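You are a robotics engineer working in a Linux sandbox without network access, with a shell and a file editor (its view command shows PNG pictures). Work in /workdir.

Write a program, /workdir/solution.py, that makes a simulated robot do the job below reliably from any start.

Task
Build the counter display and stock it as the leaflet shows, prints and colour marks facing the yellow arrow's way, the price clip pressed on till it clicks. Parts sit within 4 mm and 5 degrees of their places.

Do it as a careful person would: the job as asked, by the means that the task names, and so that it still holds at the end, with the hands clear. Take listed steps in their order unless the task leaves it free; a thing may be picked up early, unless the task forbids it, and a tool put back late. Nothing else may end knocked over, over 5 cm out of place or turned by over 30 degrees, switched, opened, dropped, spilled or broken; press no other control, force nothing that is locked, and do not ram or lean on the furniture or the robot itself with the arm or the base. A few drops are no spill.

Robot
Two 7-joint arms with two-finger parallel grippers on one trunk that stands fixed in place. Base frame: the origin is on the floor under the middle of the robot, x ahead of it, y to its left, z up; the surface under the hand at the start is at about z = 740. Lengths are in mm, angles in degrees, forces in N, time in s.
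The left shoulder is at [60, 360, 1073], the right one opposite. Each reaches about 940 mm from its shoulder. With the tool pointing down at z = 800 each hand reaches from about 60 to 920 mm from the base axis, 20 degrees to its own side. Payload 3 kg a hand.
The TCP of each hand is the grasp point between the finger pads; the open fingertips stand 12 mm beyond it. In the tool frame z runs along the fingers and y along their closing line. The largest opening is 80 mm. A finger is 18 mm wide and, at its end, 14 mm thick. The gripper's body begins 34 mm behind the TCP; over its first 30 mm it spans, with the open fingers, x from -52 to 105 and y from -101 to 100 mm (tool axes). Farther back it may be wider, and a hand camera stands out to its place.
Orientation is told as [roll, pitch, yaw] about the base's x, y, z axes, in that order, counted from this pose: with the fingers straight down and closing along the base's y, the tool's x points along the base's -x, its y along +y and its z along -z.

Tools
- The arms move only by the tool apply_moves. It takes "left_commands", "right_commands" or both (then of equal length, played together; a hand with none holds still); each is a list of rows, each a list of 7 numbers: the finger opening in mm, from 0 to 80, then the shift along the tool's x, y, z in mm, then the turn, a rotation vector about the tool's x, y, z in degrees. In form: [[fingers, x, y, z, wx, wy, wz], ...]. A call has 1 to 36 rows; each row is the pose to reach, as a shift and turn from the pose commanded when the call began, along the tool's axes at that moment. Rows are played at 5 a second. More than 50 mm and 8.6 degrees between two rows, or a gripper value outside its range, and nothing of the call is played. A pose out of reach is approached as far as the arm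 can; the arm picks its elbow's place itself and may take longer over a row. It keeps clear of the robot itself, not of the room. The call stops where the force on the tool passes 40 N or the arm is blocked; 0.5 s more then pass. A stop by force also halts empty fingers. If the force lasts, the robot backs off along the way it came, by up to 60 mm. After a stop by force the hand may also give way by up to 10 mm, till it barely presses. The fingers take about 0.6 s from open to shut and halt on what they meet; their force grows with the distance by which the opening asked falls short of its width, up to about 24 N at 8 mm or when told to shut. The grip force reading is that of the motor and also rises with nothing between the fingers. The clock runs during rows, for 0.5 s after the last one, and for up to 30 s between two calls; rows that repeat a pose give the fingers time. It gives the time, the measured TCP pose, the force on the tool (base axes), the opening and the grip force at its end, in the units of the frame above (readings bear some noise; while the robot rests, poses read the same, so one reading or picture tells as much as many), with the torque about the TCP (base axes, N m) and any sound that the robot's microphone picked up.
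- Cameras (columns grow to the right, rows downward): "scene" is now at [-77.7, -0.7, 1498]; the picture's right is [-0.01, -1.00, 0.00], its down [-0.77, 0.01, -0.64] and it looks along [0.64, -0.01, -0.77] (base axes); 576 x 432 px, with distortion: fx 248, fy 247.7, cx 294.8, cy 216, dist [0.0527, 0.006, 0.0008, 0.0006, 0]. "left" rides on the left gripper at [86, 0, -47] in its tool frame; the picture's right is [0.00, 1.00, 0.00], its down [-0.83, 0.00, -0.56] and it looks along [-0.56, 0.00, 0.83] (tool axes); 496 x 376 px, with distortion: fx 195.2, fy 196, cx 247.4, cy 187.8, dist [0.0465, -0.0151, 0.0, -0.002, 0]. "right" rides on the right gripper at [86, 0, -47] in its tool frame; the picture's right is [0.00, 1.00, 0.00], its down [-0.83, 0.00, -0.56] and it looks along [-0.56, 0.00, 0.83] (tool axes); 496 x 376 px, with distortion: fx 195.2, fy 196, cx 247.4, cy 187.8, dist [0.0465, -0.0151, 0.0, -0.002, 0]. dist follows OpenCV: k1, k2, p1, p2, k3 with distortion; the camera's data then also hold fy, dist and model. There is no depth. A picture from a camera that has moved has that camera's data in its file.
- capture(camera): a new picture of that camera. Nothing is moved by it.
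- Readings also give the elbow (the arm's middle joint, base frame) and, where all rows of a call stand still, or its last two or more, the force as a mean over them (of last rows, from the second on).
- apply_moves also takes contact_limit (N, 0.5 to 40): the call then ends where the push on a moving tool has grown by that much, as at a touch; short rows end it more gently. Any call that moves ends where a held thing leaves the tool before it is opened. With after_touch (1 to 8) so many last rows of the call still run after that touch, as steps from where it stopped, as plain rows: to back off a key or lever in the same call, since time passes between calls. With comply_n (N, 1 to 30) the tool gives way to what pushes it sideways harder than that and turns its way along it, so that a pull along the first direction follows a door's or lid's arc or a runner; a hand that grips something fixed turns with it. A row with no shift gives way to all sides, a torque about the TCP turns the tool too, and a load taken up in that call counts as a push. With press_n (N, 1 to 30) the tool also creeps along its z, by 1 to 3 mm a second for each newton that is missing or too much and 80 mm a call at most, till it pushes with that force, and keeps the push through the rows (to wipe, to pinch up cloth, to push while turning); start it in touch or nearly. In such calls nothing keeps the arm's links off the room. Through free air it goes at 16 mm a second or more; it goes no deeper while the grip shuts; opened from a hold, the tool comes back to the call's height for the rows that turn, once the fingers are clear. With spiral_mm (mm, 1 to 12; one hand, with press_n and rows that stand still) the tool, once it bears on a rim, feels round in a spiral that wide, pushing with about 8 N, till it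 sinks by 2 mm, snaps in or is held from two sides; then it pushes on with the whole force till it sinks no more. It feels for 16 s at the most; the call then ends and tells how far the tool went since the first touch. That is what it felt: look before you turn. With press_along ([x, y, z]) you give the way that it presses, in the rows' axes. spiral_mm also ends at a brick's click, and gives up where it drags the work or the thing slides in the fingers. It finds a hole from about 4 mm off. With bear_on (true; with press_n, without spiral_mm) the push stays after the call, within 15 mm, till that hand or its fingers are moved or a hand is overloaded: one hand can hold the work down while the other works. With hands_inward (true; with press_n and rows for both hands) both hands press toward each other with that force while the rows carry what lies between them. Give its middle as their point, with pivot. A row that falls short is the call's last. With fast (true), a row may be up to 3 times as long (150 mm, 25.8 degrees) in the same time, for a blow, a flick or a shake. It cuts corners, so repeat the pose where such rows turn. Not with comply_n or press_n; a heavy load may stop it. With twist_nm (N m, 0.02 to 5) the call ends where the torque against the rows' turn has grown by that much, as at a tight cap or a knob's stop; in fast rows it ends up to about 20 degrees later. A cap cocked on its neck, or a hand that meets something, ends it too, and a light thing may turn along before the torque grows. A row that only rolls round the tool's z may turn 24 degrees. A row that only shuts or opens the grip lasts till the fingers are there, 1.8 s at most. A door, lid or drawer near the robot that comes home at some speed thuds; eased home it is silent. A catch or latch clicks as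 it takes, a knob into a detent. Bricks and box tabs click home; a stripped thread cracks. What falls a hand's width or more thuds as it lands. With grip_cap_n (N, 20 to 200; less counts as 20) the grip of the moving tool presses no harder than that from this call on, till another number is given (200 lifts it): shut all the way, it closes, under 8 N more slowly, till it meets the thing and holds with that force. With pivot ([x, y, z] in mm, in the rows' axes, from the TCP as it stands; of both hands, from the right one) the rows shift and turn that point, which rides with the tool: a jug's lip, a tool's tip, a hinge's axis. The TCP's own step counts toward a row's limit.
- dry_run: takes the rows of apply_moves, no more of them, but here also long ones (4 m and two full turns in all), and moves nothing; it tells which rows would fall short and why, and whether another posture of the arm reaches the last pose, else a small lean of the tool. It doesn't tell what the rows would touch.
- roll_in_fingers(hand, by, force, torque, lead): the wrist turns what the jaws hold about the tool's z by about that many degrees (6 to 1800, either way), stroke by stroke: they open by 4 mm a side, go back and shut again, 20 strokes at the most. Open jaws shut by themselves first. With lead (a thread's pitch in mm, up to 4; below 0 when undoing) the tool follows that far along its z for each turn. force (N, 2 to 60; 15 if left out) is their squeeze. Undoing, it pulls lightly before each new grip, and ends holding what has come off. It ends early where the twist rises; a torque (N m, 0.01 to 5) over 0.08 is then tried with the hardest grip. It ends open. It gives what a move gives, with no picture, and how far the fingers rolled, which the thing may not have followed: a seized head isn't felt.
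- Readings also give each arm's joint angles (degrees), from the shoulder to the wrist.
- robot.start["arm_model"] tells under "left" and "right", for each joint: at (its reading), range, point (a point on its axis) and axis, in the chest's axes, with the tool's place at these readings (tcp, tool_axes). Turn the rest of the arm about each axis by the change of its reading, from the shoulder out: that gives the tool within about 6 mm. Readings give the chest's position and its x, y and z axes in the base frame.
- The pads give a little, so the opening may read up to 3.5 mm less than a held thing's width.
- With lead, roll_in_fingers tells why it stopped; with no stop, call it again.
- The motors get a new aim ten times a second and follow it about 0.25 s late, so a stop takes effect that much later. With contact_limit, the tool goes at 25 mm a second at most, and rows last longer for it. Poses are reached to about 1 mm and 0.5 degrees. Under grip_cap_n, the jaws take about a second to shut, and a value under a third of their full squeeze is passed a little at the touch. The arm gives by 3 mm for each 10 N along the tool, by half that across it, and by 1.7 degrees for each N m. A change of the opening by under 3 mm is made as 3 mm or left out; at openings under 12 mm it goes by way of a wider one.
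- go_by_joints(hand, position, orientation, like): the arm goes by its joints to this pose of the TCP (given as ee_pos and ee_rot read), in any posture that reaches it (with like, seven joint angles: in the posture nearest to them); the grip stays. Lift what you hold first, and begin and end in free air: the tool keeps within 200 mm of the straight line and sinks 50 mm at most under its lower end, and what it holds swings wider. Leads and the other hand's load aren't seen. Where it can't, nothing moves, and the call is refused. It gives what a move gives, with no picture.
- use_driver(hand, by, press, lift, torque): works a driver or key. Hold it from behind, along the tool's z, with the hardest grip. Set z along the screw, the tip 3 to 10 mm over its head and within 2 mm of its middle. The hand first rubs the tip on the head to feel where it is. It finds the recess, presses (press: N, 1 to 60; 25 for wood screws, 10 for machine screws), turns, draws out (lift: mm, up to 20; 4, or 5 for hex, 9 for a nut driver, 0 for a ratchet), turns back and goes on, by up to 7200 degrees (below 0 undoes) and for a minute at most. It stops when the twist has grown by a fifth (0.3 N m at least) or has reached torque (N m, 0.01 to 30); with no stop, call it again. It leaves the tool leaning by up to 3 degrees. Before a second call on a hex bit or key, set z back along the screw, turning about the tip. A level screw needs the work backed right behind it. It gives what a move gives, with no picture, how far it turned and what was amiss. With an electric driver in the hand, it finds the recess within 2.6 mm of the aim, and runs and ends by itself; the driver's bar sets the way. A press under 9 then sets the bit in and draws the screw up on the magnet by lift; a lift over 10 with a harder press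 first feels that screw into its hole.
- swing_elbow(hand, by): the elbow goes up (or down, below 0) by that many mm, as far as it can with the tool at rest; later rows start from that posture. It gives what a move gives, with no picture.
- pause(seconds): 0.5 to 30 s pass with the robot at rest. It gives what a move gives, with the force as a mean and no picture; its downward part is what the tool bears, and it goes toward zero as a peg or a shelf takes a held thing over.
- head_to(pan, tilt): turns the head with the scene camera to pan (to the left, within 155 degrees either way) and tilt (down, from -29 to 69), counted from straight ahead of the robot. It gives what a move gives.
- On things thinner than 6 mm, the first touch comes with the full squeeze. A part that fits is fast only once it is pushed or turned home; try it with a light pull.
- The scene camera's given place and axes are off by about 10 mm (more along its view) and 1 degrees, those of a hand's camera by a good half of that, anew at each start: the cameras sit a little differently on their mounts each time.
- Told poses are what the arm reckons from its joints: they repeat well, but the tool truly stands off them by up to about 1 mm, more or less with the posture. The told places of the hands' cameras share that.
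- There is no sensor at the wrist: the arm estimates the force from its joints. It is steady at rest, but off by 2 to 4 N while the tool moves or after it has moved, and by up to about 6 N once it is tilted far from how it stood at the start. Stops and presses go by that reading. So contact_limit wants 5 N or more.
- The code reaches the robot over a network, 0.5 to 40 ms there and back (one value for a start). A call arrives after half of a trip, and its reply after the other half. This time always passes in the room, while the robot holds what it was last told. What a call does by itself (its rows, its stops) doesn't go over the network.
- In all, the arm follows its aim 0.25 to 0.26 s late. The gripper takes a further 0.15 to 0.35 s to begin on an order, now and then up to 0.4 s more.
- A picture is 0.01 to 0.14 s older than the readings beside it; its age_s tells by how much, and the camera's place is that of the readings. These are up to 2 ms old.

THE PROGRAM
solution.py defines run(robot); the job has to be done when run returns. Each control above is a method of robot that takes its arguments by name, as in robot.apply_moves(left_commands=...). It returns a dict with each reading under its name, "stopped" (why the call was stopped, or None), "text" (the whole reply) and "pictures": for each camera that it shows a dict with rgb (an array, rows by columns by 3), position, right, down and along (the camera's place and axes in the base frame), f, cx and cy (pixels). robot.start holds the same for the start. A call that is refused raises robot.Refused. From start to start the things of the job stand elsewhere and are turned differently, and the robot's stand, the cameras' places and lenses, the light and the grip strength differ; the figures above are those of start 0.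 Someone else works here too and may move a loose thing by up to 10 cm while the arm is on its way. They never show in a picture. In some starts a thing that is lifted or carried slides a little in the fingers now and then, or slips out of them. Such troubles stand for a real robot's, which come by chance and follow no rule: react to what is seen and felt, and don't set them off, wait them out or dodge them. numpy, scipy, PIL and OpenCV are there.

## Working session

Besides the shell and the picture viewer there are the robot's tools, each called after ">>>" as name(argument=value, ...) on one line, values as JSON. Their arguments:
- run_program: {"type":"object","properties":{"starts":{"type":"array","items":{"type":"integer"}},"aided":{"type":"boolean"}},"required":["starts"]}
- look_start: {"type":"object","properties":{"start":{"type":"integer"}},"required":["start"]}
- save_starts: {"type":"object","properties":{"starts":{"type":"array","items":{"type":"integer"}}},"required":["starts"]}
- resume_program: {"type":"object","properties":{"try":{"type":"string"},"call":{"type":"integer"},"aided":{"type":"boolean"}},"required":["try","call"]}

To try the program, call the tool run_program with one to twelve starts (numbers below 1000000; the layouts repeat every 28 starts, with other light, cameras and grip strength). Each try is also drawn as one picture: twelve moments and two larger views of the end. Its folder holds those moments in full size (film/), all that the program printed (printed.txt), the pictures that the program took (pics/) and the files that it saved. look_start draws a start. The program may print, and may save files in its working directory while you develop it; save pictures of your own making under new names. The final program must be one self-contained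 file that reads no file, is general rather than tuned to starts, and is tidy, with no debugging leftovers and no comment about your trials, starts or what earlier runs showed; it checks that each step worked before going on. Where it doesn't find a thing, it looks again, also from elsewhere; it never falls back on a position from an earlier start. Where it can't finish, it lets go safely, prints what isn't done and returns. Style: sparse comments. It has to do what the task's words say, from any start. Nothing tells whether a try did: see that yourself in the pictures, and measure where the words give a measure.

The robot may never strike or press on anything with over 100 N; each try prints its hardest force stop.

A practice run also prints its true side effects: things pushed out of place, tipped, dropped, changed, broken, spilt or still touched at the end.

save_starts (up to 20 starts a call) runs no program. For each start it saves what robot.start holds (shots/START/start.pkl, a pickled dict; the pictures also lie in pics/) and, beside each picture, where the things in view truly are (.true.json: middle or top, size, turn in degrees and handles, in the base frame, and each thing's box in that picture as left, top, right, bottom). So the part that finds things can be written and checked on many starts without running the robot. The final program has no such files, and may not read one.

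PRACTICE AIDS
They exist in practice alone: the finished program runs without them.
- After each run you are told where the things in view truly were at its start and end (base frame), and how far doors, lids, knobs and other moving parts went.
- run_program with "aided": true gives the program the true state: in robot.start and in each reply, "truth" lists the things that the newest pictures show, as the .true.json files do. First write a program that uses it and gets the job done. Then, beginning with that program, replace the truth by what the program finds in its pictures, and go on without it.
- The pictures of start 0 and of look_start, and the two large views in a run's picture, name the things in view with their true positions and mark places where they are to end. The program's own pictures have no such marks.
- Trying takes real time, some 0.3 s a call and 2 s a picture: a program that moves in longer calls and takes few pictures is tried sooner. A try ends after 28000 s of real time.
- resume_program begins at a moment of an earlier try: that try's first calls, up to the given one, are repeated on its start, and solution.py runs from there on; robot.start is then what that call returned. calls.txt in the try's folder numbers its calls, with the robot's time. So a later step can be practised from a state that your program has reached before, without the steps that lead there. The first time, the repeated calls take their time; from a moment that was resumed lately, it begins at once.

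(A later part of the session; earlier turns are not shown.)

```bash
cd /workdir && cat src/a_geom.py src/b_models.py
```

```text
"""Builds the counter display and stocks it as its leaflet shows.

Every part is found by fitting a model of it to the hand cameras' pictures. A part's frame has x to
the right as a customer sees it, y to the back and z up. Lengths are in mm, angles in degrees.
"""
import collections
import copy
import functools
import itertools

import cv2
import numpy as np
from scipy.cluster.vq import kmeans2
from scipy.optimize import least_squares
from scipy.spatial.transform import Rotation

TABLE = 740.0
PLATE = 9.0
UP = np.array([0.0, 0.0, 1.0])


# ---------------------------------------------------------------- poses

def frame(x=0.0, y=0.0, z=0.0, yaw=0.0, pitch=0.0, roll=0.0):
    cr, cp, cy = np.cos(np.radians([roll, pitch, yaw]))
    sr, sp, sy = np.sin(np.radians([roll, pitch, yaw]))
    return np.array([[cy * cp, cy * sp * sr - sy * cr, cy * sp * cr + sy * sr, x],
                     [sy * cp, sy * sp * sr + cy * cr, sy * sp * cr - cy * sr, y],
                     [-sp, cp * sr, cp * cr, z],
                     [0.0, 0.0, 0.0, 1.0]])


DOWN = np.diag([-1.0, 1.0, -1.0, 1.0])


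def tool(x=0.0, y=0.0, z=0.0, yaw=0.0, pitch=0.0, roll=0.0):
    """A hand pose. Yaw is where its camera faces; with pitch the wrist leans that way."""
    return frame(x, y, z, yaw, pitch, roll) @ DOWN


def inv(pose):
    out = np.eye(4)
    out[:3, :3] = pose[:3, :3].T
    out[:3, 3] = -pose[:3, :3].T @ pose[:3, 3]
    return out


def apply(pose, points):
    return np.asarray(points, float) @ pose[:3, :3].T + pose[:3, 3]


def twist(vector):
    out = np.eye(4)
    out[:3, :3] = cv2.Rodrigues(np.radians(np.asarray(vector[3:], float)))[0]
    out[:3, 3] = vector[:3]
    return out


def untwist(pose):
    return np.r_[pose[:3, 3], Rotation.from_matrix(pose[:3, :3]).as_rotvec(degrees=True)]


def shifted(pose, by):
    out = pose.copy()
    out[:3, 3] += by
    return out


def raised(pose, by):
    return shifted(pose, by * UP)


def at_height(pose, z):
    return raised(pose, z - pose[2, 3])


def heading(vector):
    return float(np.degrees(np.arctan2(vector[1], vector[0])))


def wrap(angle):
    return (angle + 180.0) % 360.0 - 180.0


def apart(a, b):
    """Distance and angle between two poses."""
    step = untwist(inv(a) @ b)
    return np.linalg.norm(step[:3]), np.linalg.norm(step[3:])


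def between(a, b, share):
    return a @ twist(untwist(inv(a) @ b) * share)


# ---------------------------------------------------------------- shapes

COLOURS = {
    'table': (85, 105, 98), 'teal': (44, 102, 104), 'white': (210, 220, 205), 'card': (190, 198, 182),
    'plate': (102, 110, 118), 'wood': (138, 122, 90), 'flute': (74, 66, 52), 'red': (145, 48, 42),
    'pink': (200, 140, 156), 'green': (94, 158, 110), 'yellow': (200, 183, 60), 'hollow': (92, 95, 84),
    'slot': (28, 36, 34), 'clip': (175, 185, 178), 'price': (195, 183, 75), 'paper': (215, 225, 213),
    'hand': (90, 100, 100), 'label': (220, 232, 218), 'letters': (200, 165, 158)}
MATERIAL = {name: i for i, name in enumerate(COLOURS)}
PALETTE = np.array(list(COLOURS.values()), np.float32)


class Prism:
    """A convex outline drawn out along one axis."""

    def __init__(self, outline, axis, low, high, material, rim=None):
        outline = np.array(outline, float)
        count = len(outline)
        across = [i for i in range(3) if i != axis]
        self.corners = np.zeros((2 * count, 3))
        self.corners[:, across] = np.tile(outline, (2, 1))
        self.corners[:, axis] = np.repeat([low, high], count)
        side = np.roll(outline, -1, 0) - outline
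        out = side[:, ::-1] * [1, -1] / np.linalg.norm(side, axis=1)[:, None]
        out *= np.sign(((outline - outline.mean(0)) * out).sum(1))[:, None]
        self.normals = np.zeros((count + 2, 3))
        self.normals[:count, across] = out
        self.normals[count:, axis] = -1, 1
        self.offsets = np.r_[(out * outline).sum(1), -low, high]
        self.materials = np.array([MATERIAL[rim or material]] * count + [MATERIAL[material]] * 2)
        self.middle = self.corners.mean(0)
        self.radius = np.linalg.norm(self.corners - self.middle, axis=1).max()
        ring = np.arange(count)
        ahead = np.roll(ring, -1)
        self.round = count > 8
        self.edges = [(a, b, a, count) for a, b in zip(ring, ahead)]
        if high - low > 0.3:
            self.edges += [(a + count, b + count, a, count + 1) for a, b in zip(ring, ahead)]
            self.edges += [(b, b + count, a, b) for a, b in zip(ring, ahead)]
        else:
            self.edges = [(a, b, count, count + 1) for a, b in zip(ring, ahead)]

    def moved(self, pose):
        out = copy.copy(self)
        out.corners, out.middle = apply(pose, self.corners), apply(pose, self.middle)
        out.normals = self.normals @ pose[:3, :3].T
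        out.offsets = self.offsets + out.normals @ pose[:3, 3]
        return out


def rectangle(u0, u1, v0, v1):
    return [(u0, v0), (u1, v0), (u1, v1), (u0, v1)]


def circle(u, v, radius, count=24):
    angles = np.arange(count) * 2 * np.pi / count
    radius *= 1 + (np.pi / count) ** 2 / 3
    return np.c_[u + radius * np.cos(angles), v + radius * np.sin(angles)]


def box(x0, x1, y0, y1, z0, z1, material, axis=2, rim=None):
    spans = [sorted(s) for s in ((x0, x1), (y0, y1), (z0, z1))]
    along = spans.pop(axis)
    return Prism(rectangle(*spans[0], *spans[1]), axis, *along, material, rim)


def decal(outline, axis, level, material, layer=1):
    return Prism(outline, axis, level - 0.04 * layer, level + 0.04 * layer, material)


class Shape:
    """Prisms for what the cameras see, and blocks (x0, x1, y0, y1, z0, z1) for what a hand can hit."""

    def __init__(self, prisms, blocks=None):
        self.prisms = prisms
        if blocks is None:
            blocks = [np.c_[p.corners.min(0), p.corners.max(0)].ravel() for p in prisms]
            blocks = [b for b in blocks if (b[1::2] - b[::2]).min() > 0.5]
        blocks = np.array(blocks, float).reshape(-1, 3, 2)
        self.centres, self.halves = blocks.mean(2), abs(blocks[..., 1] - blocks[..., 0]) / 2
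        self.corners = np.vstack([p.corners for p in prisms])
        self.low, self.high = self.corners.min(0), self.corners.max(0)
        self.middle = (self.low + self.high) / 2
        self.radius = np.linalg.norm(self.high - self.middle)
        self.ends = np.array([p.corners[list(e[:2])] for p in prisms for e in p.edges])
        self.faces = np.array([p.normals[list(e[2:])] for p in prisms for e in p.edges])
        self.smooth = np.array([p.round and max(e[2:]) < len(p.normals) - 2 for p in prisms for e in p.edges])


Ball = collections.namedtuple('Ball', 'middle radius')


class Thing:
    def __init__(self, name, shape, pose):
        self.name, self.shape, self.pose = name, shape, pose

    @property
    def middle(self):
        return apply(self.pose, self.shape.middle)

    @property
    def corners(self):
        return apply(self.pose, self.shape.corners)

    @property
    def bounds(self):
        return Ball(self.middle, self.shape.radius)

    def at(self, pose):
        return Thing(self.name, self.shape, pose)


def cast(origin, rays, things):
    """Depth, thing, material and upward part of the normal where unit rays first hit."""
    with np.errstate(divide='ignore', invalid='ignore'):
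        depth = np.where(rays[:, 2] < -1e-3, (TABLE - origin[2]) / rays[:, 2], 1e5)
        owner = np.full(len(rays), -1)
        material = np.full(len(rays), MATERIAL['table'])
        facing = np.ones(len(rays))
        for number, thing in enumerate(things):
            start = apply(inv(thing.pose), origin)
            local = rays @ thing.pose[:3, :3]
            near = np.flatnonzero(passes(start, local, thing.shape))
            if not len(near):
                continue
            local = local[near]
            for prism in thing.shape.prisms:
                some = np.flatnonzero(passes(start, local, prism))
                if not len(some):
                    continue
                slope = local[some] @ prism.normals.T
                reach = (prism.offsets - prism.normals @ start) / (slope + 1e-12)
                entering = np.where(slope < 0, reach, -1e9)
                face, enter = entering.argmax(1), entering.max(1)
                leave = np.where(slope >= 0, reach, 1e9).min(1)
                hit = (enter < leave) & (enter > 0) & (enter < depth[near[some]])
                index, face = near[some[hit]], face[hit]
                depth[index], owner[index], material[index] = enter[hit], number, prism.materials[face]
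                facing[index] = prism.normals[face] @ thing.pose[2, :3]
    return depth, owner, material, facing


def passes(start, rays, body):
    to = body.middle - start
    gap = to @ to - body.radius ** 2
    return rays @ to > np.sqrt(gap) if gap > 0 else np.ones(len(rays), bool)


def blocks_of(things):
    centres = np.vstack([apply(t.pose, t.shape.centres) for t in things])
    axes = np.vstack([np.tile(t.pose[:3, :3], (len(t.shape.centres), 1, 1)) for t in things])
    return centres, axes, np.vstack([t.shape.halves for t in things])


def gap_between(first, second, far=40.0):
    """A lower bound of the distance between two sets of blocks; below zero they overlap."""
    (ca, ra, ha), (cb, rb, hb) = first, second
    ea, eb = (abs(ra) @ ha[..., None])[..., 0], (abs(rb) @ hb[..., None])[..., 0]
    i, j = np.nonzero((abs(ca[:, None] - cb) - ea[:, None] - eb).max(2) < far)
    if not len(i):
        return far
    a, b = ra[i].transpose(0, 2, 1), rb[j].transpose(0, 2, 1)
    axes = np.concatenate([a, b, np.cross(a[:, :, None], b[:, None]).reshape(-1, 9, 3)], 1)
    length = np.linalg.norm(axes, axis=2)
    gaps = (abs(axes @ (ca[i] - cb[j])[..., None]) - abs(axes @ ra[i]) @ ha[i][..., None]
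            - abs(axes @ rb[j]) @ hb[j][..., None])[..., 0]
    return min(far, np.where(length > 0.05, gaps / np.maximum(length, 0.05), -1e3).max(1).min())


# ---------------------------------------------------------------- the parts

SIDE = 111.5
POCKETS = {'pink': -66.0, 'green': 0.0, 'yellow': 66.0}
STEPS = {'lip balm': (-68.5, 36.0), 'serum': (-19.5, 72.0), 'cream': (29.5, 108.0)}
SIZES = {'cream': (36.0, 26.0, 84.0), 'serum': (28.0, 28.0, 78.0), 'lip balm': (22.0, 22.0, 72.0)}


def base_shape(w=117.8, d=110.2, h=36.0, wall=3.2, floor=3.0, inner=104.7, lining=2.6, stop=-82.5,
               arrow=-8.6, point=-59.0, half=30.0):
    parts = [box(-w, w, -d, d, 0, floor, 'teal'), box(-w, w, -d, wall - d, floor, h, 'teal'),
             box(-w, w, d - wall, d, floor, h, 'teal'),
             decal([(-half, arrow), (half, arrow), (0, point)], 2, floor, 'yellow')]
    for s in (-1, 1):
        parts += [box(s * (w - wall), s * w, wall - d, d - wall, floor, h, 'teal'),
                  box(s * inner, s * (inner + lining), wall - d, d - wall, floor, h, 'white'),
                  box(s * (inner + lining), s * (w - wall), wall - d, stop, floor, h, 'teal'),
                  box(s * (inner + lining), s * (w - wall), stop, d - wall, floor, h - 8, 'slot')]
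    return Shape(parts, [(-w, w, -d, d, 0, floor), (-w, w, -d, wall - d, 0, h), (-w, w, d - wall, d, 0, h),
                         (-w, -inner, -d, d, 0, h), (inner, w, -d, d, 0, h)])


def wing_shape(front=-93.1, back=93.9, post=54.1, behind=72.9, top=200.0, ledge=89.0, slot=2.7, low=170.0,
               deep=64.0, tab=10.0, rise=26.0, step=24.5):
    outlines = [rectangle(post, behind, 0, low), rectangle(post, 63.5 - slot, low, top),
                rectangle(63.5 + slot, behind, low, top), rectangle(behind, back, 0, deep),
                rectangle(behind, 82.5 - slot, deep, ledge), rectangle(82.5 + slot, back, deep, ledge)]
    for y, z in STEPS.values():
        outlines += [rectangle(front if z < 40 else y - step, post if z > 100 else y + 49 - step, 0, z),
                     [(y - tab, z), (y + tab, z), (y + tab, z + rise - 5), (y + tab - 2.5, z + rise),
                      (y - tab + 2.5, z + rise), (y - tab, z + rise - 5)]]
    return Shape([Prism(o, 0, -2, 2, 'teal', 'flute') for o in outlines])


def slotted(height, slot, material, w=123.0, gap=2.4):
    outlines = [rectangle(-w, w, slot, height), rectangle(gap - SIDE, SIDE - gap, 0, slot),
                rectangle(-w, -SIDE - gap, 0, slot), rectangle(SIDE + gap, w, 0, slot)]
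    return [Prism(o, 1, -2, 2, material, 'flute') for o in outlines]


def brace_shape(top=56.0, slot=24.0, w=123.0):
    return Shape(slotted(top, slot, 'wood', w))


def header_shape(top=100.0, slot=24.0, w=123.0, notch=92.0, left=63.0, right=87.0, bar=30.0, low=6.0, high=24.0):
    parts = slotted(notch, slot, 'card', w)
    parts += [Prism(rectangle(a, b, notch, top), 1, -2, 2, 'card', 'flute') for a, b in ((-w, left), (right, w))]
    parts += [decal(rectangle(x - bar, x + bar, low, high), 1, -2, colour) for colour, x in POCKETS.items()]
    return Shape(parts)


def topper_shape(r=27.8, face=-5.4, thick=3.0, back=5.5, w=10.0, roof=-2.0, under=-7.0, foot=-25.0, lip=3.0):
    return Shape([Prism(circle(0, 0, r, 32), 1, face, face + thick, 'red'),
                  box(-w, w, face + thick, back, under, roof, 'red'), box(-w, w, back - lip, back, foot, under, 'red'),
                  decal(rectangle(-18, 18, -10, 10), 1, face, 'letters')],
                 [(-r, r, face, face + thick, -14, 14), (-14, 14, face, face + thick, -r, r),
                  (-21, 21, face, face + thick, -21, 21), (-w, w, face, back, foot, roof)])


def clip_shape(w=55.0, face=-4.5, back=4.5, plate=2.2, lip=2.2, roof=3.0, drop=24.0, short=15.0):
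    return Shape([box(-w, w, face, face + plate, -drop, 0, 'clip'), box(-w, w, face + plate, back - lip, -roof, 0, 'clip'),
                  box(-w, w, back - lip, back, -short, 0, 'clip'),
                  decal(rectangle(2 - w, w - 2, 2 - drop, -2), 1, face, 'price')])


def tier_shape(kind, w=123.0, d=23.0, h=26.0, play=1.0, mark=24.0, band=-17.3, slot=3.0, long=11.0):
    width, depth, _ = SIZES[kind]
    parts = [box(-w, w, -d, d, 0, h, 'white')]
    parts += [decal(rectangle(x - slot, x + slot, -long, long), 2, h, 'hollow') for x in (-SIDE, SIDE)]
    for colour, x in POCKETS.items():
        u, v = width / 2 + play, depth / 2 + play
        parts += [decal(circle(x, 0, u) if kind == 'serum' else rectangle(x - u, x + u, -v, v), 2, h, 'hollow'),
                  decal(rectangle(x - mark, x + mark, -d, band), 2, h, colour),
                  decal(rectangle(x - mark, x + mark, 0, h), 1, -d, colour)]
    return Shape(parts)


def carton_shape(kind, colour, share=0.415, foot=0.325, strip=4.5):
    width, depth, height = SIZES[kind]
    u, v = width * share, depth / 2
    return Shape([box(-width / 2, width / 2, -v, v, 0, height, colour),
                  decal(rectangle(-u, u, height * foot, height), 1, -v, 'label'),
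                  decal(circle(0, height * 0.825, width * 0.19, 12), 1, -v, colour, 2),
                  decal(rectangle(-u, u, -v, strip - v), 2, height, 'label')])


def bottle_shape(colour, r=13.8, low=29.6, high=44.4, neck=52.4, cap=8.9, top=77.8):
    rings = [(r, 0, low, colour), (r, low, high, 'label'), (r, high, neck, colour), (cap, neck, top, 'label')]
    return Shape([Prism(circle(0, 0, radius), 2, z0, z1, material) for radius, z0, z1, material in rings],
                 [(-r, r, -r, r, 0, neck), (-cap, cap, -cap, cap, neck, top)])


def goods_shape(kind, colour):
    return bottle_shape(colour) if kind == 'serum' else carton_shape(kind, colour)


CARD_SLOTS = {'brace': -35.0, 'header': 0.0, 'near wing': 35.0, 'far wing': 70.0}


def rack_shape(w=139.5, front=-129.7, back=100.0, fin=-90.0, thick=2.0, left=-5.0, right=115.0, high=25.7,
               stand=-80.0, tall=29.0, comb=50.0, wide=8.0, teeth=15.0):
    parts = [box(-w, w, front, back, -PLATE, 0, 'plate'), box(left, right, fin - thick, fin + thick, 0, high, 'wood'),
             box(stand - 30, stand + 30, fin - thick, fin + thick, 0, tall, 'wood')]
    slots = [-52.0, *CARD_SLOTS.values(), 87.0]
    for x in (-comb, comb):
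        parts += [box(x - wide, x + wide, a + 2.5, b - 2.5, 0, teeth, 'wood') for a, b in zip(slots, slots[1:])]
    return Shape(parts)


def tray_shape(w=145.0, front=-160.0, back=169.0, u=140.0, near=-155.0, far=-45.0, h=12.0):
    return Shape([box(-w, w, front, back, -PLATE, 0, 'plate'), box(-u, u, near, far, 0, h, 'wood')])


def leaflet_shape():
    return Shape([box(-211.7, 211.7, 0, 3, 0, 304, 'paper').moved(frame(0, 0, 5, roll=-30.7))],
                 [(-215, 215, y, 200, y * 1.684, y * 1.684 + 26) for y in np.arange(0, 156, 12.0)])


def joined(*parts):
    """One shape of several, each given with its pose."""
    return Shape([prism.moved(pose) for shape, pose in parts for prism in shape.prisms])


@functools.cache
def forearm_shape(length):
    return Shape([box(-60, length + 60, -75, 75, -70, 70, 'hand')])


PALM = [(-23, 23, -102, 102, -70, -34), (-28, 28, -99, 99, -125, -70), (-53, -23, -18, 18, -84, -44),
        (-50, 50, -50, 50, -190, -110), (-62, 62, -100, 100, -150, -118), (-70, 70, -70, 70, -290, -190),
        (23, 80, -7, 7, -100, -68), (70, 114, -19, 19, -86, -47)]


@functools.cache
def palm_shape():
    return Shape([box(*b, 'hand') for b in PALM])


@functools.cache
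def hand_shape(opening):
    """A hand with its wrist and camera, in the tool's frame."""
    parts, blocks = palm_shape().prisms[:6], PALM[:]
    y = opening / 2
    for s in (-1, 1):
        parts += [box(-9, 9, s * y, s * (y + 14), -7, 12, 'hand'),
                  Prism([(s * (y + a), z) for a, z in ((6, -7), (15, -7), (27, -34), (12, -34))], 0, -11, 11, 'hand')]
        blocks += [(-9, 9, s * y, s * (y + 14), -5, 12), (-10, 10, s * y, s * (y + 17), -13, -5),
                   (-11, 11, s * (y + 5), s * (y + 22), -23, -13), (-11, 11, s * (y + 5), s * (y + 27), -34, -23)]
    return Shape(parts, blocks)
```

```bash
cd /workdir && cat src/c_vision.py src/d_search.py
```

```text
# ---------------------------------------------------------------- pictures

def shade(material, facing):
    return PALETTE[material] * (0.56 + 0.44 * np.clip(facing, -0.3, 1))[..., None]


def camera_pose(picture):
    left, _, right = np.linalg.svd(np.array([picture['right'], picture['down'], picture['along']], float).T)
    pose = np.eye(4)
    pose[:3, :3], pose[:3, 3] = left @ right, picture['position']
    return pose


class View:
    """A picture with its camera's pose and the hands that stood in front of it."""

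    def __init__(self, picture, camera, mount, hands):
        self.told = camera_pose(picture)
        self.pose = self.told @ mount
        self.camera, self.hands = camera, hands
        self.focal = np.array([picture['f'], picture.get('fy', picture['f'])])
        self.centre = np.array([picture['cx'], picture['cy']])
        self.lens = np.array(picture.get('dist', np.zeros(5)), float)
        self.image = np.asarray(picture['rgb'], np.float32)
        self.size = np.array(self.image.shape[1::-1])
        self.image = self.image * self.gain()

    def gain(self):
        """Brings the table top to its usual colour."""
        pixels = np.mgrid[4:self.size[0]:6, 4:self.size[1]:6].reshape(2, -1).T
        rays = self.rays(pixels)
        depth, owner, _, _ = cast(self.pose[:3, 3], rays, self.hands)
        x, y, _ = (self.pose[:3, 3] + rays * depth[:, None]).T
        seen = cv2.blur(self.image, (3, 3))[pixels[:, 1], pixels[:, 0]] + 1
        table = PALETTE[MATERIAL['table']]
        tint = np.log(seen / table)
        level = tint.mean(1)
        tint -= level[:, None]
        weight = (owner < 0) & (x > 200) & (x < 1000) & (abs(y) < 750) & (level > -0.9) & (level < 0.45)
        if weight.sum() < 30:
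            return np.ones(3, np.float32)
        tint, level = tint[weight], level[weight]
        tries = tint[::max(1, len(tint) // 150)]
        votes = np.exp(-((tint[:, None] - tries) ** 2).sum(2) / 0.002).sum(0) * np.exp(-(tries ** 2).sum(1) / 0.06)
        close = ((tint - tries[votes.argmax()]) ** 2).sum(1) < 0.003
        return np.exp(-np.median(tint[close], 0) - np.percentile(level[close], 60)).astype(np.float32)

    def distort(self, xy):
        k1, k2, p1, p2, k3 = self.lens
        x, y = xy[..., 0], xy[..., 1]
        r = np.minimum(x * x + y * y, 3.5)
        return np.stack([x * k + 2 * p1 * x * y + p2 * (r + 2 * x * x),
                         y * k + 2 * p2 * x * y + p1 * (r + 2 * y * y)], -1)

    def project(self, points, pose=None):
        local = apply(inv(self.pose if pose is None else pose), points)
        xy = np.where(local[..., 2:] > 8, local[..., :2] / np.maximum(local[..., 2:], 8), 9.0)
        return self.distort(np.clip(xy, -9, 9)) * self.focal + self.centre

    def rays(self, pixels):
        seen = (pixels - self.centre) / self.focal
        xy = seen.copy()
        for _ in range(5):
            xy += seen - self.distort(xy)
        rays = np.c_[xy, np.ones(len(xy))] @ self.pose[:3, :3].T
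        return rays / np.linalg.norm(rays, axis=1)[:, None]

    def inside(self, pixels, border=2):
        return ((pixels >= border) & (pixels <= self.size - 1 - border)).all(-1)

    def sample(self, pixels, image=None):
        pixels = np.ascontiguousarray(pixels, np.float32)
        return cv2.remap(self.image if image is None else image, pixels, None, cv2.INTER_CUBIC,
                         borderMode=cv2.BORDER_REPLICATE)


class Edges:
    """Points on the edges that some things should show in a view, and the steps in colour found near them."""

    PITCH = 0.5

    def __init__(self, view, things, others, radius, spacing=3.5):
        self.view = view
        eye = view.pose[:3, 3]
        found = [self.points_of(thing, eye, spacing) for thing in things]
        owner = np.concatenate([np.full(len(f[0]), i) for i, f in enumerate(found)])
        local, along, edge, share = (np.concatenate([f[i] for f in found]) for i in range(4))
        points = np.vstack([apply(t.pose, f[0]) for t, f in zip(things, found)])
        pixels = view.project(points)
        tangent = view.project(points + 0.5 * along) - pixels
        normal = tangent[:, ::-1] * [1, -1] / (np.linalg.norm(tangent, axis=1)[:, None] + 1e-9)
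        keep = np.flatnonzero(view.inside(pixels, 5))
        probes = pixels[keep] + np.array([0, -0.9, 0.9, -3, 3])[:, None, None] * normal[keep]
        depth, _, material, facing = (a.reshape(5, -1) for a in cast(
            eye, view.rays(probes.reshape(-1, 2)), [*things, *others, *view.hands]))
        before, after = shade(material[1], facing[1]), shade(material[2], facing[2])
        step = np.linalg.norm(after - before, axis=1)
        good = ((depth[0] > np.linalg.norm(points[keep] - eye, axis=1) - 0.8) & (step > 22)
                & (material != MATERIAL['hand']).all(0))
        keep, before, after, step = keep[good], before[good], after[good], step[good]
        order = np.unique(np.c_[np.round(pixels[keep] / 0.8), owner[keep]], axis=0, return_index=True)[1]
        keep, before, after, step = keep[order], before[order], after[order], step[order]
        self.owner, self.local, self.pixels, self.normal = owner[keep], local[keep], pixels[keep], normal[keep]
        self.edge, self.share = edge[keep], share[keep]
        self.find_steps(before, after, step, radius)

    def points_of(self, thing, eye, spacing):
        shape = thing.shape
        start, span = shape.ends[:, 0], shape.ends[:, 1] - shape.ends[:, 0]
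        to_eye = apply(inv(thing.pose), eye) - start
        front = (shape.faces @ to_eye[..., None])[..., 0] > 0
        ends = np.clip(self.view.project(apply(thing.pose, shape.ends)), -300, 800)
        length = np.linalg.norm(ends[:, 1] - ends[:, 0], axis=1)
        counts = np.where(np.where(shape.smooth, front[:, 0] != front[:, 1], front.any(1)),
                          np.floor(length / spacing + np.arange(len(length)) * 0.618 % 1), 0).astype(int)
        edge = np.repeat(np.arange(len(counts)), counts)
        share = (np.arange(len(edge)) - np.repeat(np.cumsum(counts) - counts, counts) + 0.5) / counts[edge]
        along = span[edge] / np.linalg.norm(span[edge], axis=1)[:, None]
        return start[edge] + share[:, None] * span[edge], along @ thing.pose[:3, :3].T, edge, share

    def find_steps(self, before, after, step, radius):
        half = int(np.ceil(radius / self.PITCH)) + 6
        offsets = np.arange(-half, half + 1) * self.PITCH
        self.offsets = offsets[5:-5]
        if not len(step):
            self.strength = self.place = np.zeros((0, len(self.offsets)))
            return
        line = self.pixels[:, None] + offsets[:, None] * self.normal[:, None]
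        aside = self.normal[:, None, ::-1] * [1, -1]
        profile = sum(self.view.sample(line + k * aside) for k in (-1, 0, 1)) / 3
        way = (after - before) / step[:, None]
        slope = cv2.filter2D((profile @ way[..., None])[..., 0].astype(np.float32), -1,
                             np.array([[-0.25, -0.5, 0, 0.5, 0.25]], np.float32))
        left, peak, right = slope[:, 4:-6], slope[:, 5:-5], slope[:, 6:-4]
        alike = likeness(profile[:, 2:-8], before[:, None]) * likeness(profile[:, 8:-2], after[:, None])
        strength = np.clip((peak - 2.5) / (0.2 * step[:, None] + 2), 0, 1) * (0.25 + 0.75 * np.sqrt(alike))
        self.strength = np.where((peak > left) & (peak >= right) & self.view.inside(line[:, 5:-5]), strength, 0)
        self.place = self.offsets + self.PITCH * np.clip(
            (right - left) / (2 * np.maximum(2 * peak - left - right, 1e-3)), -0.5, 0.5)


def likeness(seen, expected, tolerance=0.3):
    """How well colours agree, mostly by their tint."""
    ratio = np.log((np.maximum(seen, 0) + 15) / (expected + 15))
    level = ratio.mean(-1)
    return np.exp(-((ratio - level[..., None]) ** 2).sum(-1) / tolerance ** 2 - (level / 0.9) ** 2)


class Free:
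    """A small motion that a fit may give to things or views: about one frame, or each about its own."""

    def __init__(self, members, sigma, about=None):
        self.members, self.about = list(members), about
        self.axes = np.flatnonzero(sigma)
        self.sigma = np.array(sigma, float)[self.axes]
        self.value = np.zeros(6)
        self.spread = np.array(sigma, float)

    def move(self, pose, value):
        if self.about is None:
            return pose @ twist(value)
        return self.about @ twist(value) @ inv(self.about) @ pose


def on_table(things, shift, turn, about=None):
    return Free(things, [shift, shift, 0, 0, 0, turn], frame(*(things[0].middle if about is None else about)))


def fit(views, things, frees, others=(), radii=(8, 3), tries=400):
    """Moves the frees' members till the things' edges lie on the pictures'. Gives each thing's support."""
    others = [t for t in others if t not in things]
    first = {m: m.pose for m in [*views, *things, *(m for f in frees for m in f.members)]}
    slots = np.cumsum([0] + [len(f.axes) for f in frees])
    sigma = np.concatenate([f.sigma for f in frees] + [[]])

    def pose_of(member, state):
        pose = first[member]
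        for free, start in zip(frees, slots):
            if member in free.members:
                value = np.zeros(6)
                value[free.axes] = (state * sigma)[start:start + len(free.axes)]
                pose = free.move(pose, value)
        return pose

    def slopes(edges, state):
        out = np.zeros((len(edges.owner), len(state)))
        for number in np.unique(edges.owner):
            rows, thing = np.flatnonzero(edges.owner == number), things[number]
            for free, start in zip(frees, slots):
                if thing in free.members or edges.view in free.members:
                    for k in range(start, start + len(free.axes)):
                        nudged = state.copy()
                        nudged[k] += 0.02 / sigma[k]
                        pixels = edges.view.project(apply(pose_of(thing, nudged), edges.local[rows]),
                                                    pose_of(edges.view, nudged))
                        out[rows, k] = ((pixels - edges.pixels[rows]) * edges.normal[rows]).sum(1) * sigma[k] / 0.02
        return out

    state = np.zeros(len(sigma))
    for stage, radius in enumerate(radii):
        sets = [Edges(view, things, others, radius, 5 if radius > 6 else 3.5) for view in views]
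        strength, place = np.vstack([e.strength for e in sets]), np.vstack([e.place for e in sets])
        jacobian = np.vstack([slopes(e, state) for e in sets])
        starts = [np.zeros(len(state))]
        if stage == 0 and tries and len(state) and len(strength):
            starts += promising(jacobian, strength, tries)
        step, match, information = max((settle(jacobian, strength, place, state, s, radius) for s in starts),
                                       key=lambda r: r[1].sum() - 2 * ((state + r[0]) ** 2).sum())
        state = state + step
        for member in first:
            member.pose = pose_of(member, state)
    spread = np.sqrt(np.diag(np.linalg.inv(information))) * sigma
    for free, start in zip(frees, slots):
        free.value[free.axes] = (state * sigma)[start:start + len(free.axes)]
        free.spread[free.axes] = spread[start:start + len(free.axes)]
    owner = np.concatenate([e.owner for e in sets])
    return {t: (match[owner == i].sum() / ((owner == i).sum() + 3), int((owner == i).sum()))
            for i, t in enumerate(things)}


def promising(jacobian, strength, tries):
    """The few random steps that bring most edges near a step in colour."""
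    some = slice(None, None, 1 + len(strength) // 500)
    wide = cv2.blur(cv2.dilate(strength[some].astype(np.float32), np.ones((1, 5))), (3, 1))
    wide = np.pad(wide, ((0, 0), (1, 1)))
    random = np.random.default_rng(0)
    steps = random.normal(size=(tries, jacobian.shape[1]))
    for scale in (0.3, 0.12, 0):
        index = np.clip(np.rint(steps @ jacobian[some].T / Edges.PITCH) + wide.shape[1] // 2, 0, wide.shape[1] - 1)
        best = steps[np.argsort(-wide[np.arange(len(wide)), index.astype(int)].sum(1))[:8]]
        steps = np.vstack([best, np.repeat(best, tries // 16, 0)
                           + scale * random.normal(size=(tries // 16 * 8, best.shape[1]))])
    return list(best[[0, 4]])


def settle(jacobian, strength, place, state, step, radius):
    order = np.argsort(-strength, axis=1)[:, :5]
    strength, place = np.take_along_axis(strength, order, 1), np.take_along_axis(place, order, 1)
    information = np.eye(len(state))
    for width in np.r_[np.geomspace(1.5 if step.any() else radius / 2, 0.6, 7), 0.6, 0.6, 0.6]:
        weight = strength * np.exp(-0.5 * ((place - (jacobian @ step)[:, None]) / width) ** 2)
        total = weight.sum(1)
        goal = (weight * place).sum(1) / (total + 1e-9)
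        weighted = jacobian * (total / (total + 0.25) / (width ** 2 + 0.6))[:, None]
        information = weighted.T @ jacobian + np.eye(len(state))
        step = np.linalg.solve(information, weighted.T @ goal - state)
    near = np.exp(-0.5 * ((place - (jacobian @ step)[:, None]) / 0.8) ** 2)
    return step, (strength * near).max(1, initial=0), information


# ---------------------------------------------------------------- finding things

def lying(shape, *turns):
    """The poses in which a shape lies on a level top, for some (pitch, roll)."""
    poses = [frame(0, 0, 0, 0, pitch, roll) for pitch, roll in turns]
    return [raised(pose, -apply(pose, shape.corners)[:, 2].min()) for pose in poses]


def spread_out(points, count):
    """The numbers of about so many points that stand for all of them."""
    middles = kmeans2(points, min(int(count) + 2, len(points)), minit='++', seed=0)[0]
    return np.linalg.norm(points - middles[:, None], axis=2).argmin(1)


@functools.cache
def surface(shape):
    """Points that stand for a shape's outside: place, normal times area, and material."""
    body = Thing('', shape, frame(0, 0, 9000))
    random = np.random.default_rng(0)
    out = []
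    for axis, sign in itertools.product(range(3), (-1, 1)):
        normal = sign * np.eye(3)[axis]
        aims = random.uniform(shape.low, shape.high, (1500, 3)) + 9000 * UP
        eye = body.middle + 8000 * normal
        rays = (aims - eye) / np.linalg.norm(aims - eye, axis=1)[:, None]
        depth, owner, material, _ = cast(eye, rays, [body])
        area = np.delete(shape.high - shape.low, axis).prod() / len(rays)
        for kind in np.unique(material[owner == 0]):
            hits = np.flatnonzero((owner == 0) & (material == kind))
            some = spread_out(aims[hits] * (1 - abs(normal)), np.sqrt(len(hits) * area) * 14 / min(shape.radius, 130))
            some = hits[some]
            out += [np.r_[eye + depth[i] * rays[i] - 9000 * UP, normal * area * len(hits) / len(some), kind]
                    for i in some]
    out = np.array(out)
    return out[:, :3], out[:, 3:6], out[:, 6].astype(int)


def agreement(seen, expected):
    """As likeness, for logarithms of colours, and less forgiving of what is too bright."""
    ratio = seen - expected
    level = ratio.mean(-1)
    tint = (ratio * ratio).sum(-1) - 3 * level * level
    return np.exp(-tint / 0.045 - (level / np.where(level > 0, 0.55, 0.8)) ** 2)


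def logarithm(colours):
    return np.log(np.maximum(colours, 0) + 15).astype(np.float32)


class Evidence:
    """A view, and how far the things known so far account for its pixels."""

    def __init__(self, view, known, stride=2):
        self.view, self.stride, self.eye = view, stride, view.pose[:3, 3]
        self.pixels = np.mgrid[0:view.size[0]:stride, 0:view.size[1]:stride].reshape(2, -1).T
        self.rows = len(range(0, view.size[1], stride))
        self.rays = view.rays(self.pixels)
        self.logs = logarithm(cv2.GaussianBlur(view.image, (0, 0), 0.7))
        self.seen = self.logs[self.pixels[:, 1], self.pixels[:, 0]]
        self.depth, _, material, facing = cast(self.eye, self.rays, [*known, *view.hands])
        self.known = agreement(self.seen, logarithm(shade(material, facing)))
        hands = (material == MATERIAL['hand']).reshape(-1, self.rows).astype(np.uint8)
        self.depth[cv2.dilate(hands, np.ones((5, 5))).ravel() > 0] = 0

    def gain(self, thing, keep=False):
        """How many more pixels are accounted for with this thing, and how many it covers."""
        index = np.flatnonzero(passes(self.eye, self.rays, thing.bounds))
        depth, owner, material, facing = cast(self.eye, self.rays[index], [thing])
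        front = (owner == 0) & (depth < self.depth[index] + 0.5)
        index = index[front]
        fits = agreement(self.seen[index], logarithm(shade(material[front], facing[front])))
        gained = float((fits - self.known[index]).sum())
        if keep:
            self.depth[index], self.known[index] = depth[front], fits
        return np.array([gained, len(index)]) * self.stride ** 2

    def cells(self, pixels):
        pixels = np.clip(np.rint(pixels), 0, self.view.size - 1).astype(int) // self.stride
        return pixels[..., 0] * self.rows + pixels[..., 1]

    def guess(self, shape, poses):
        """A quick gain for many poses of a shape."""
        points, areas, materials = surface(shape)
        turn = poses[:, :3, :3].transpose(0, 2, 1)
        points, areas = points @ turn + poses[:, None, :3, 3], areas @ turn
        to_eye = self.eye - points
        distance = np.linalg.norm(to_eye, axis=2)
        size = (areas * to_eye).sum(2) / distance ** 3 * self.view.focal.prod()
        pose, point = np.nonzero(size > 0)
        pixels = np.rint(self.view.project(points[pose, point])).astype(int)
        inside = self.view.inside(pixels, 0)
        pose, point, pixels = pose[inside], point[inside], pixels[inside]
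        cell = self.cells(pixels)
        areas = areas[pose, point]
        expected = logarithm(shade(materials[point], areas[:, 2] / np.linalg.norm(areas, axis=1)))
        gain = agreement(self.logs[pixels[:, 1], pixels[:, 0]], expected) - self.known[cell] - 0.1
        return np.bincount(pose, gain * size[pose, point] * (distance[pose, point] < self.depth[cell] + 6), len(poses))


def candidates(evidence, shape, keys, rests, floor, near, reach, count=4, seeds=1500):
    """The likeliest poses of a shape within reach of a point, grown from stray pixels of its key materials."""
    random = np.random.default_rng(1)
    points, _, materials = surface(shape)
    rests = np.array(rests)

    def poses_of(states):
        x, y, yaw, rest = states.T
        poses = rests[rest.astype(int)]
        spin = np.tile(np.eye(4), (len(states), 1, 1))
        spin[:, :3, :3] = Rotation.from_euler('z', yaw[:, None], degrees=True).as_matrix()
        spin[:, :3, 3] = np.c_[x, y, floor(states[:, :2])]
        spin[:, :2, 3] -= (spin[:, :2, :3] @ (poses[:, :3] @ np.r_[shape.middle, 1])[..., None])[..., 0]
        return spin @ poses

    def scores(states):
        poses = poses_of(states)
        return sum(e.guess(shape, poses) for e in evidence) - 1e6 * (np.hypot(*(states[:, :2] - near[:2]).T) > reach)

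    found = []
    for e, key in itertools.product(evidence, keys):
        colour = logarithm(PALETTE[MATERIAL[key]] * 0.75)
        weight = np.maximum(agreement(e.seen, colour) - e.known - 0.15, 0) * (e.depth > 0) * (e.rays[:, 2] < -0.2)
        if not weight.any():
            continue
        rays = e.rays[random.choice(len(weight), 8 * seeds, p=weight / weight.sum(dtype=float))]
        states = np.c_[np.tile(near[:2], (len(rays), 1)), random.uniform(-180, 180, len(rays)),
                       random.integers(len(rests), size=len(rays))]
        poses = poses_of(states)
        spots = random.choice(points[materials == MATERIAL[key]], len(rays))
        spots = (poses[:, :3, :3] @ spots[..., None])[..., 0] + poses[:, :3, 3]
        states[:, :2] += (e.eye + rays * ((spots[:, 2] - e.eye[2]) / rays[:, 2])[:, None] - spots)[:, :2]
        found.append(states[np.hypot(*(states[:, :2] - near[:2]).T) < reach][:seeds // len(evidence)])
    states = np.vstack(found + [np.zeros((0, 4))])
    if not len(states):
        return []
    size = min(shape.radius, 90)
    for keep, spread in ((40, 1.0), (30, 0.7), (20, 0.45), (14, 0.3), (12, 0.2), (10, 0.12)):
        states = distinct(states, scores(states), size * 0.3, 25, keep)
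        trials = np.repeat(states[:, None], 24, 1)
        trials[:, 1:, :3] += random.normal(size=(len(states), 23, 3)) * spread * [size * 0.2, size * 0.2, 16]
        trials[:, 1:4, :3] = states[:, None, :3] + np.outer([90, 180, 270], [0, 0, 1])
        trials[:, 4:7, 3] = random.integers(len(rests), size=(len(states), 3))
        states = trials.reshape(-1, 4)
    return list(poses_of(distinct(states, scores(states), size * 0.3, 25, count)))


def distinct(states, scores, shift, turn, count):
    states = states[np.argsort(-scores)]
    out = []
    while len(states) and len(out) < count:
        out.append(states[0])
        step = states - states[0]
        states = states[(np.hypot(*step[:, :2].T) > shift) | (abs(wrap(step[:, 2])) > turn) | (step[:, 3] != 0)]
    return np.array(out)
```

```bash
cd /workdir && cat src/e_arm.py src/f_cell.py
```

```text
# ---------------------------------------------------------------- the arms

CAMERA = np.array([86.0, 0.0, -47.0])
CAMERA_DIP = 56.0


class Arm:
    """One arm: its kinematics, its latest readings and what it holds."""

    def __init__(self, name, start):
        self.name, self.side = name, 1 if name == 'left' else -1
        model = start['arm_model'][name]
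        chest, rest = np.eye(4), np.eye(4)
        chest[:3, :3], chest[:3, 3] = np.array(start['chest axes']).T, start['chest position']
        rest[:3, :3], rest[:3, 3] = np.array(model['tool_axes']).T, model['tcp']
        self.rest, self.zero = chest @ rest, np.array(model['at'])
        self.points, self.axes = apply(chest, model['point']), np.array(model['axis']) @ chest[:3, :3].T
        self.axes /= np.linalg.norm(self.axes, axis=1)[:, None]
        self.cross = np.cross(np.eye(3), self.axes[:, None])
        self.low, self.high = np.array(model['range']).T
        self.shoulder = self.points[0]
        self.mount = np.eye(4)
        self.held = self.grip = None
        self.asked = start[f'{name}_grip_width']
        self.read(start)
        self.aim, self.moves = self.pose, 0
        self.camera = inv(self.pose) @ camera_pose(start['pictures'][name])

    def read(self, reply):
        self.settle(tool(*reply[f'{self.name}_ee_pos'], *reply[f'{self.name}_ee_rot'][::-1]))
        self.joints = np.array(reply[f'{self.name}_joint angles'], float)
        self.opening = reply[f'{self.name}_grip_width']
        self.force = np.array(reply[f'{self.name}_wrist_force'], float)

    def settle(self, pose):
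        self.pose = pose
        if self.held:
            self.held.pose = pose @ self.grip

    def hand(self, pose=None, opening=None):
        opening = self.opening if opening is None else opening
        return Thing(self.name, hand_shape(round(opening)), self.pose if pose is None else pose)

    def links(self, joints):
        """The tool's pose and each joint's point and axis."""
        angle = np.radians(joints - self.zero)[:, None, None]
        turns = np.tile(np.eye(4), (7, 1, 1))
        turns[:, :3, :3] += np.sin(angle) * self.cross + (1 - np.cos(angle)) * self.cross @ self.cross
        turns[:, :3, 3] = self.points - (turns[:, :3, :3] @ self.points[..., None])[..., 0]
        for i in range(1, 7):
            turns[i] = turns[i - 1] @ turns[i]
        spin = turns[:, :3, :3]
        return (turns[6] @ self.rest, (spin @ self.points[..., None])[..., 0] + turns[:, :3, 3],
                (spin @ self.axes[..., None])[..., 0])

    def forearm(self, joints):
        _, points, _ = self.links(joints)
        span = points[4] - points[3]
        length = np.linalg.norm(span)
        return Thing('forearm', forearm_shape(round(length)),
                     frame(*points[3], heading(span), -np.degrees(np.arcsin(span[2] / length))))

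    def angles(self, pose):
        """Yaw, pitch and roll of a hand pose, with the yaw wound as the last joint can take it."""
        roll, pitch, yaw = Rotation.from_matrix((pose @ DOWN)[:3, :3]).as_euler('xyz', degrees=True)
        middle = heading(apply(pose, [0, 0, -150]) - self.shoulder) - 45 * self.side
        return np.array([middle + wrap(yaw - middle), pitch, roll])

    def posture(self, pose):
        """Joint angles that reach the pose with the elbow up, or None, and how strained they are."""
        ahead = heading(apply(pose, [0, 0, -150]) - self.shoulder)
        joints = np.array([-self.side * ahead, 15, 0, 110, 0, 60, self.side * (self.angles(pose)[0] - ahead)], float)
        for _ in range(40):
            now, points, axes = self.links(joints)
            error = np.r_[(pose[:3, 3] - now[:3, 3]) / 300,
                          cv2.Rodrigues(pose[:3, :3] @ now[:3, :3].T)[0].ravel()]
            near = np.exp((self.low - joints) / 9), np.exp((joints - self.high) / 9)
            if np.abs(error).max() < 0.002:
                return joints, float((near[0] + near[1]).sum() * 4 + (joints[2] / 70) ** 2 + (joints[4] / 110) ** 2)
            jacobian = np.r_[np.cross(axes, now[:3, 3] - points).T / 300, axes.T]
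            ease = 1 / (1 + 12 * (near[0] + near[1]))
            inverse = (jacobian * ease).T @ np.linalg.inv((jacobian * ease) @ jacobian.T + 1e-3 * np.eye(6))
            wish = 0.25 * (near[0] - near[1]) - 0.2 * np.radians(joints) * [0, 0, 1, 0, 0, 0, 0]
            step = np.degrees(inverse @ (error - jacobian @ wish) + wish)
            joints = np.clip(joints + step * min(1, 25 / np.abs(step).max()), self.low + 3, self.high - 3)
        return None, np.inf

    def steps(self, poses, length, turn):
        """The way through some poses, cut into steps no longer than these."""
        out = []
        for start, end in zip(poses, poses[1:]):
            first, last = self.angles(start), self.angles(end)
            count = int(np.ceil(max(np.linalg.norm(end[:3, 3] - start[:3, 3]) / length,
                                    np.abs(last - first).sum() / turn, 1e-3)))
            out += [tool(*(start[:3, 3] + s * (end[:3, 3] - start[:3, 3])), *(first + s * (last - first)))
                    for s in np.arange(1, count + 1) / count]
        return out


def watching(target, distance, azimuth, dip):
    """The hand pose whose camera looks at the target."""
    pose = tool(0, 0, 0, azimuth, dip - CAMERA_DIP)
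    return shifted(pose, target - distance * frame(0, 0, 0, azimuth, dip)[:3, 0] - apply(pose, CAMERA))


# ---------------------------------------------------------------- moving about

WORKTOP = Thing('table', Shape([box(100, 1500, -1200, 1200, -80, 0, 'table')]), frame(0, 0, TABLE))


class Trouble(Exception):
    """A step can't go on as planned."""


class Cell:
    """The robot, the things known to be around it, and ways of moving among them."""

    def __init__(self, robot):
        self.robot = robot
        self.left, self.right = self.arms = [Arm(name, robot.start) for name in ('left', 'right')]
        self.things = []
        self.reply = robot.start

    def other(self, arm):
        return self.right if arm is self.left else self.left

    def note(self, reply):
        self.reply = reply
        for arm in self.arms:
            arm.read(reply)
        return reply['stopped']

    def rows(self, arm, poses):
        rows, last = [], np.zeros(3)
        for pose in poses:
            row = untwist(inv(arm.aim) @ pose)
            around = row[3:] * (1 - 360 / max(np.linalg.norm(row[3:]), 1e-6))
            last = min(row[3:], around, key=lambda turn: np.linalg.norm(turn - last))
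            rows.append([float(v) for v in (arm.asked, *row[:3], *last)])
        return {f'{arm.name}_commands': rows}

    def move(self, arm, *poses, step=45.0, rest=1, **options):
        """Goes straight from pose to pose. Gives why it stopped, if it did."""
        way = []
        for start, end in zip([arm.aim, *poses], poses):
            way += arm.steps([start, end], step, 8.0) + [end] * rest
        while way:
            count = sum(1 for _ in itertools.takewhile(lambda pose: apart(arm.aim, pose)[1] < 150, way[:36]))
            part, way = way[:count], way[count:]
            stopped = self.note(self.robot.apply_moves(**self.rows(arm, part), **options))
            shift, turn = apart(part[-1], arm.pose)
            if stopped or shift > 4 or turn > 2.5:
                arm.aim, arm.moves = arm.pose, 0
                return stopped or 'fell short'
            # The pose commanded is not told, so it is tracked, and drawn toward the pose measured.
            arm.moves += 1
            arm.aim = between(part[-1], arm.pose, max(0.2, 1 / arm.moves))
        return None

    def fingers(self, arm, opening):
        arm.asked = opening
        self.note(self.robot.apply_moves(**self.rows(arm, [arm.aim] * 2)))

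    def in_reach(self, arm, poses):
        way = arm.steps([arm.aim, *poses], 2000, 70)
        return 'fall short' not in self.robot.dry_run(**self.rows(arm, way[:36]))['text']

    def obstacles(self, *without):
        return blocks_of([WORKTOP] + [t for t in self.things if t not in without])

    def body(self, arm):
        return [arm.hand(), arm.forearm(arm.joints)] + [arm.held] * bool(arm.held)

    def clearance(self, arm, poses, obstacles, opening=None, load=None, enough=-np.inf):
        """The least gap of a hand and its load, a (thing, grip), on the way through some poses."""
        least, skip = np.inf, 0
        for pose in [poses[0], *arm.steps(poses, 5.0, 2.0)]:
            skip -= 1
            if skip < 0:
                moving = [arm.hand(pose, opening)] + ([load[0].at(pose @ load[1])] if load else [])
                gap = gap_between(blocks_of(moving), obstacles)
                least, skip = min(least, gap), int((gap - 12) / 8)
                if least < enough:
                    break
        return least

    def routes(self, arm, start, goal, obstacles, opening=None, load=None):
        """Free ways between two poses: straight, or up, across and down."""
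        def gap(*poses, enough=-np.inf):
            return self.clearance(arm, poses, obstacles, opening, load, enough)

        first, last = gap(start) - 0.6, gap(goal) - 0.6
        need = min(14, first, last)
        if (need > 7 or apart(start, goal)[0] < 25) and gap(start, goal, enough=need) >= need:
            yield [goal]
        for height in np.arange(max(start[2, 3], goal[2, 3]) + 5, 1290, 30):
            up, over = at_height(start, height), at_height(goal, height)
            if gap(up, over, enough=14) < 14:
                continue
            if gap(start, up, enough=min(3, first)) < min(3, first) or gap(goal, over, enough=min(3, last)) < min(3, last):
                return
            if all(arm.posture(pose)[0] is not None for pose in arm.steps([up, up, over], 90, 45)):
                yield [up, over, goal]
            middle = arm.steps([up, over], np.linalg.norm((up - over)[:3, 3]) / 1.9 + 1, 400)[0]
            out = (middle[:3, 3] - arm.shoulder) * [1, 1, 0]
            middle = shifted(middle, out * (480 / np.linalg.norm(out) - 1))
            if gap(up, middle, over, enough=14) >= 14:
                yield [up, middle, over, goal]

    def travel(self, arm, goal, **options):
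        """Takes a hand, with what it holds, to a pose by a free way."""
        other = self.other(arm)
        self.make_room(arm, [goal])
        for remedy in (None, self.park, self.raise_elbow):
            if remedy:
                remedy(other if remedy == self.park else arm)
            things = [WORKTOP, *(t for t in self.things if t not in (arm.held, other.held)), *self.body(other)]
            load = arm.held and (arm.held, arm.grip)
            for way in itertools.islice(self.routes(arm, arm.aim, goal, blocks_of(things), load=load), 4):
                if self.in_reach(arm, way):
                    stopped = self.move(arm, *way, **options)
                    if not stopped:
                        return
                    if stopped != 'fell short':
                        raise Trouble(f'the {arm.name} hand was stopped on its way: {stopped}')
                    break
        raise Trouble(f'there is no free way for the {arm.name} hand')

    def raise_elbow(self, arm):
        try:
            self.note(self.robot.swing_elbow(hand=arm.name, by=200))
        except self.robot.Refused:
            pass

    def make_room(self, arm, poses):
        """Parks the other arm if it is near these poses."""
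        other = self.other(arm)
        mine = [arm.hand(pose, 80) for pose in poses] + [arm.held.at(pose @ arm.grip) for pose in poses if arm.held]
        mine += [arm.forearm(joints) for joints, _ in map(arm.posture, poses) if joints is not None]
        if gap_between(blocks_of(mine), blocks_of(self.body(other))) < 18:
            self.park(other)

    def park(self, arm):
        """Takes an empty hand out of the way and straightens its arm's posture."""
        goal = tool(470, 440 * arm.side, 1130)
        if arm.held or apart(arm.aim, goal)[0] < 10:
            return
        things = blocks_of([WORKTOP, *self.things, *self.body(self.other(arm))])
        for way in itertools.islice(self.routes(arm, arm.aim, goal, things), 4):
            if self.in_reach(arm, way) and not self.move(arm, *way):
                break
        if arm.pose[2, 3] > 1100 and arm.pose[1, 3] * arm.side > 330 and self.twisted(arm):
            try:
                self.note(self.robot.go_by_joints(hand=arm.name, position=goal[:3, 3].tolist(), orientation=[0, 0, 0],
                                                  like=arm.posture(goal)[0].tolist()))
                arm.aim, arm.moves = arm.pose, 0
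            except self.robot.Refused:
                pass

    def twisted(self, arm):
        return abs(arm.joints[2]) > 35

    def picture(self, arm):
        picture = self.robot.capture(camera=arm.name)['pictures'][arm.name]
        other = self.other(arm)
        arm.settle(camera_pose(picture) @ inv(arm.camera))
        return View(picture, arm.name, arm.mount, [arm.hand(), other.hand(), other.forearm(other.joints)])

    def viewpoints(self, arm, points, distance, azimuth=None, dip=55, either=False, extra=(), keep_off=()):
        """Free hand poses that show these points, the best first. Extra things count as being there."""
        target = (points.min(0) + points.max(0)) / 2
        extra = list(extra)
        there = [t for t in self.things if t.name not in [e.name for e in extra]] + extra
        obstacles = blocks_of([WORKTOP, *there, *keep_off])
        options = []
        for turn, down, far in itertools.product(range(0, 360, 15), (30, 42, 55, 68, 80), (1.0, 1.2, 1.45)):
            off = 0 if azimuth is None else abs(wrap(turn - azimuth))
            off = min(off, 180 - off) if either else off
            options.append(((off / 45) ** 2 + ((down - dip) / 30) ** 2 + 2.5 * (far - 1), turn, down, far))
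        found = []
        for cost, turn, down, far in sorted(options):
            if len(found) > 5 and cost > found[2][0]:
                break
            pose = watching(target, distance * far, turn, down)
            joints, strain = arm.posture(pose)
            hand = arm.hand(pose, 80)
            if strain > 2 or gap_between(blocks_of([hand, arm.forearm(joints)]), obstacles) < 22:
                continue
            eye = apply(pose, CAMERA)
            span = np.linalg.norm(points - eye, axis=1)
            rays = (points - eye) / span[:, None]
            local = rays @ frame(0, 0, 0, turn, down)[:3, :3]
            shown = (abs(local[:, 1:]) < local[:, :1] * [1.15, 0.87]).all(1) & (cast(eye, rays, [*there, hand])[0] > span - 5)
            found.append((cost + strain + 7 * (1 - shown.mean()) + apart(arm.aim, pose)[1] / 400, pose))
            found.sort(key=lambda option: option[0])
        return [pose for _, pose in found]

    def look(self, arm, points, distance, **wishes):
        """A picture of these points from a good place."""
        for pose in self.viewpoints(arm, np.asarray(points), distance, **wishes)[:4]:
            try:
                if arm.asked < 80:
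                    self.fingers(arm, 80)
                self.travel(arm, pose, rest=2)
                return self.picture(arm)
            except Trouble:
                continue
        raise Trouble(f'the {arm.name} hand finds no place to look from')
```

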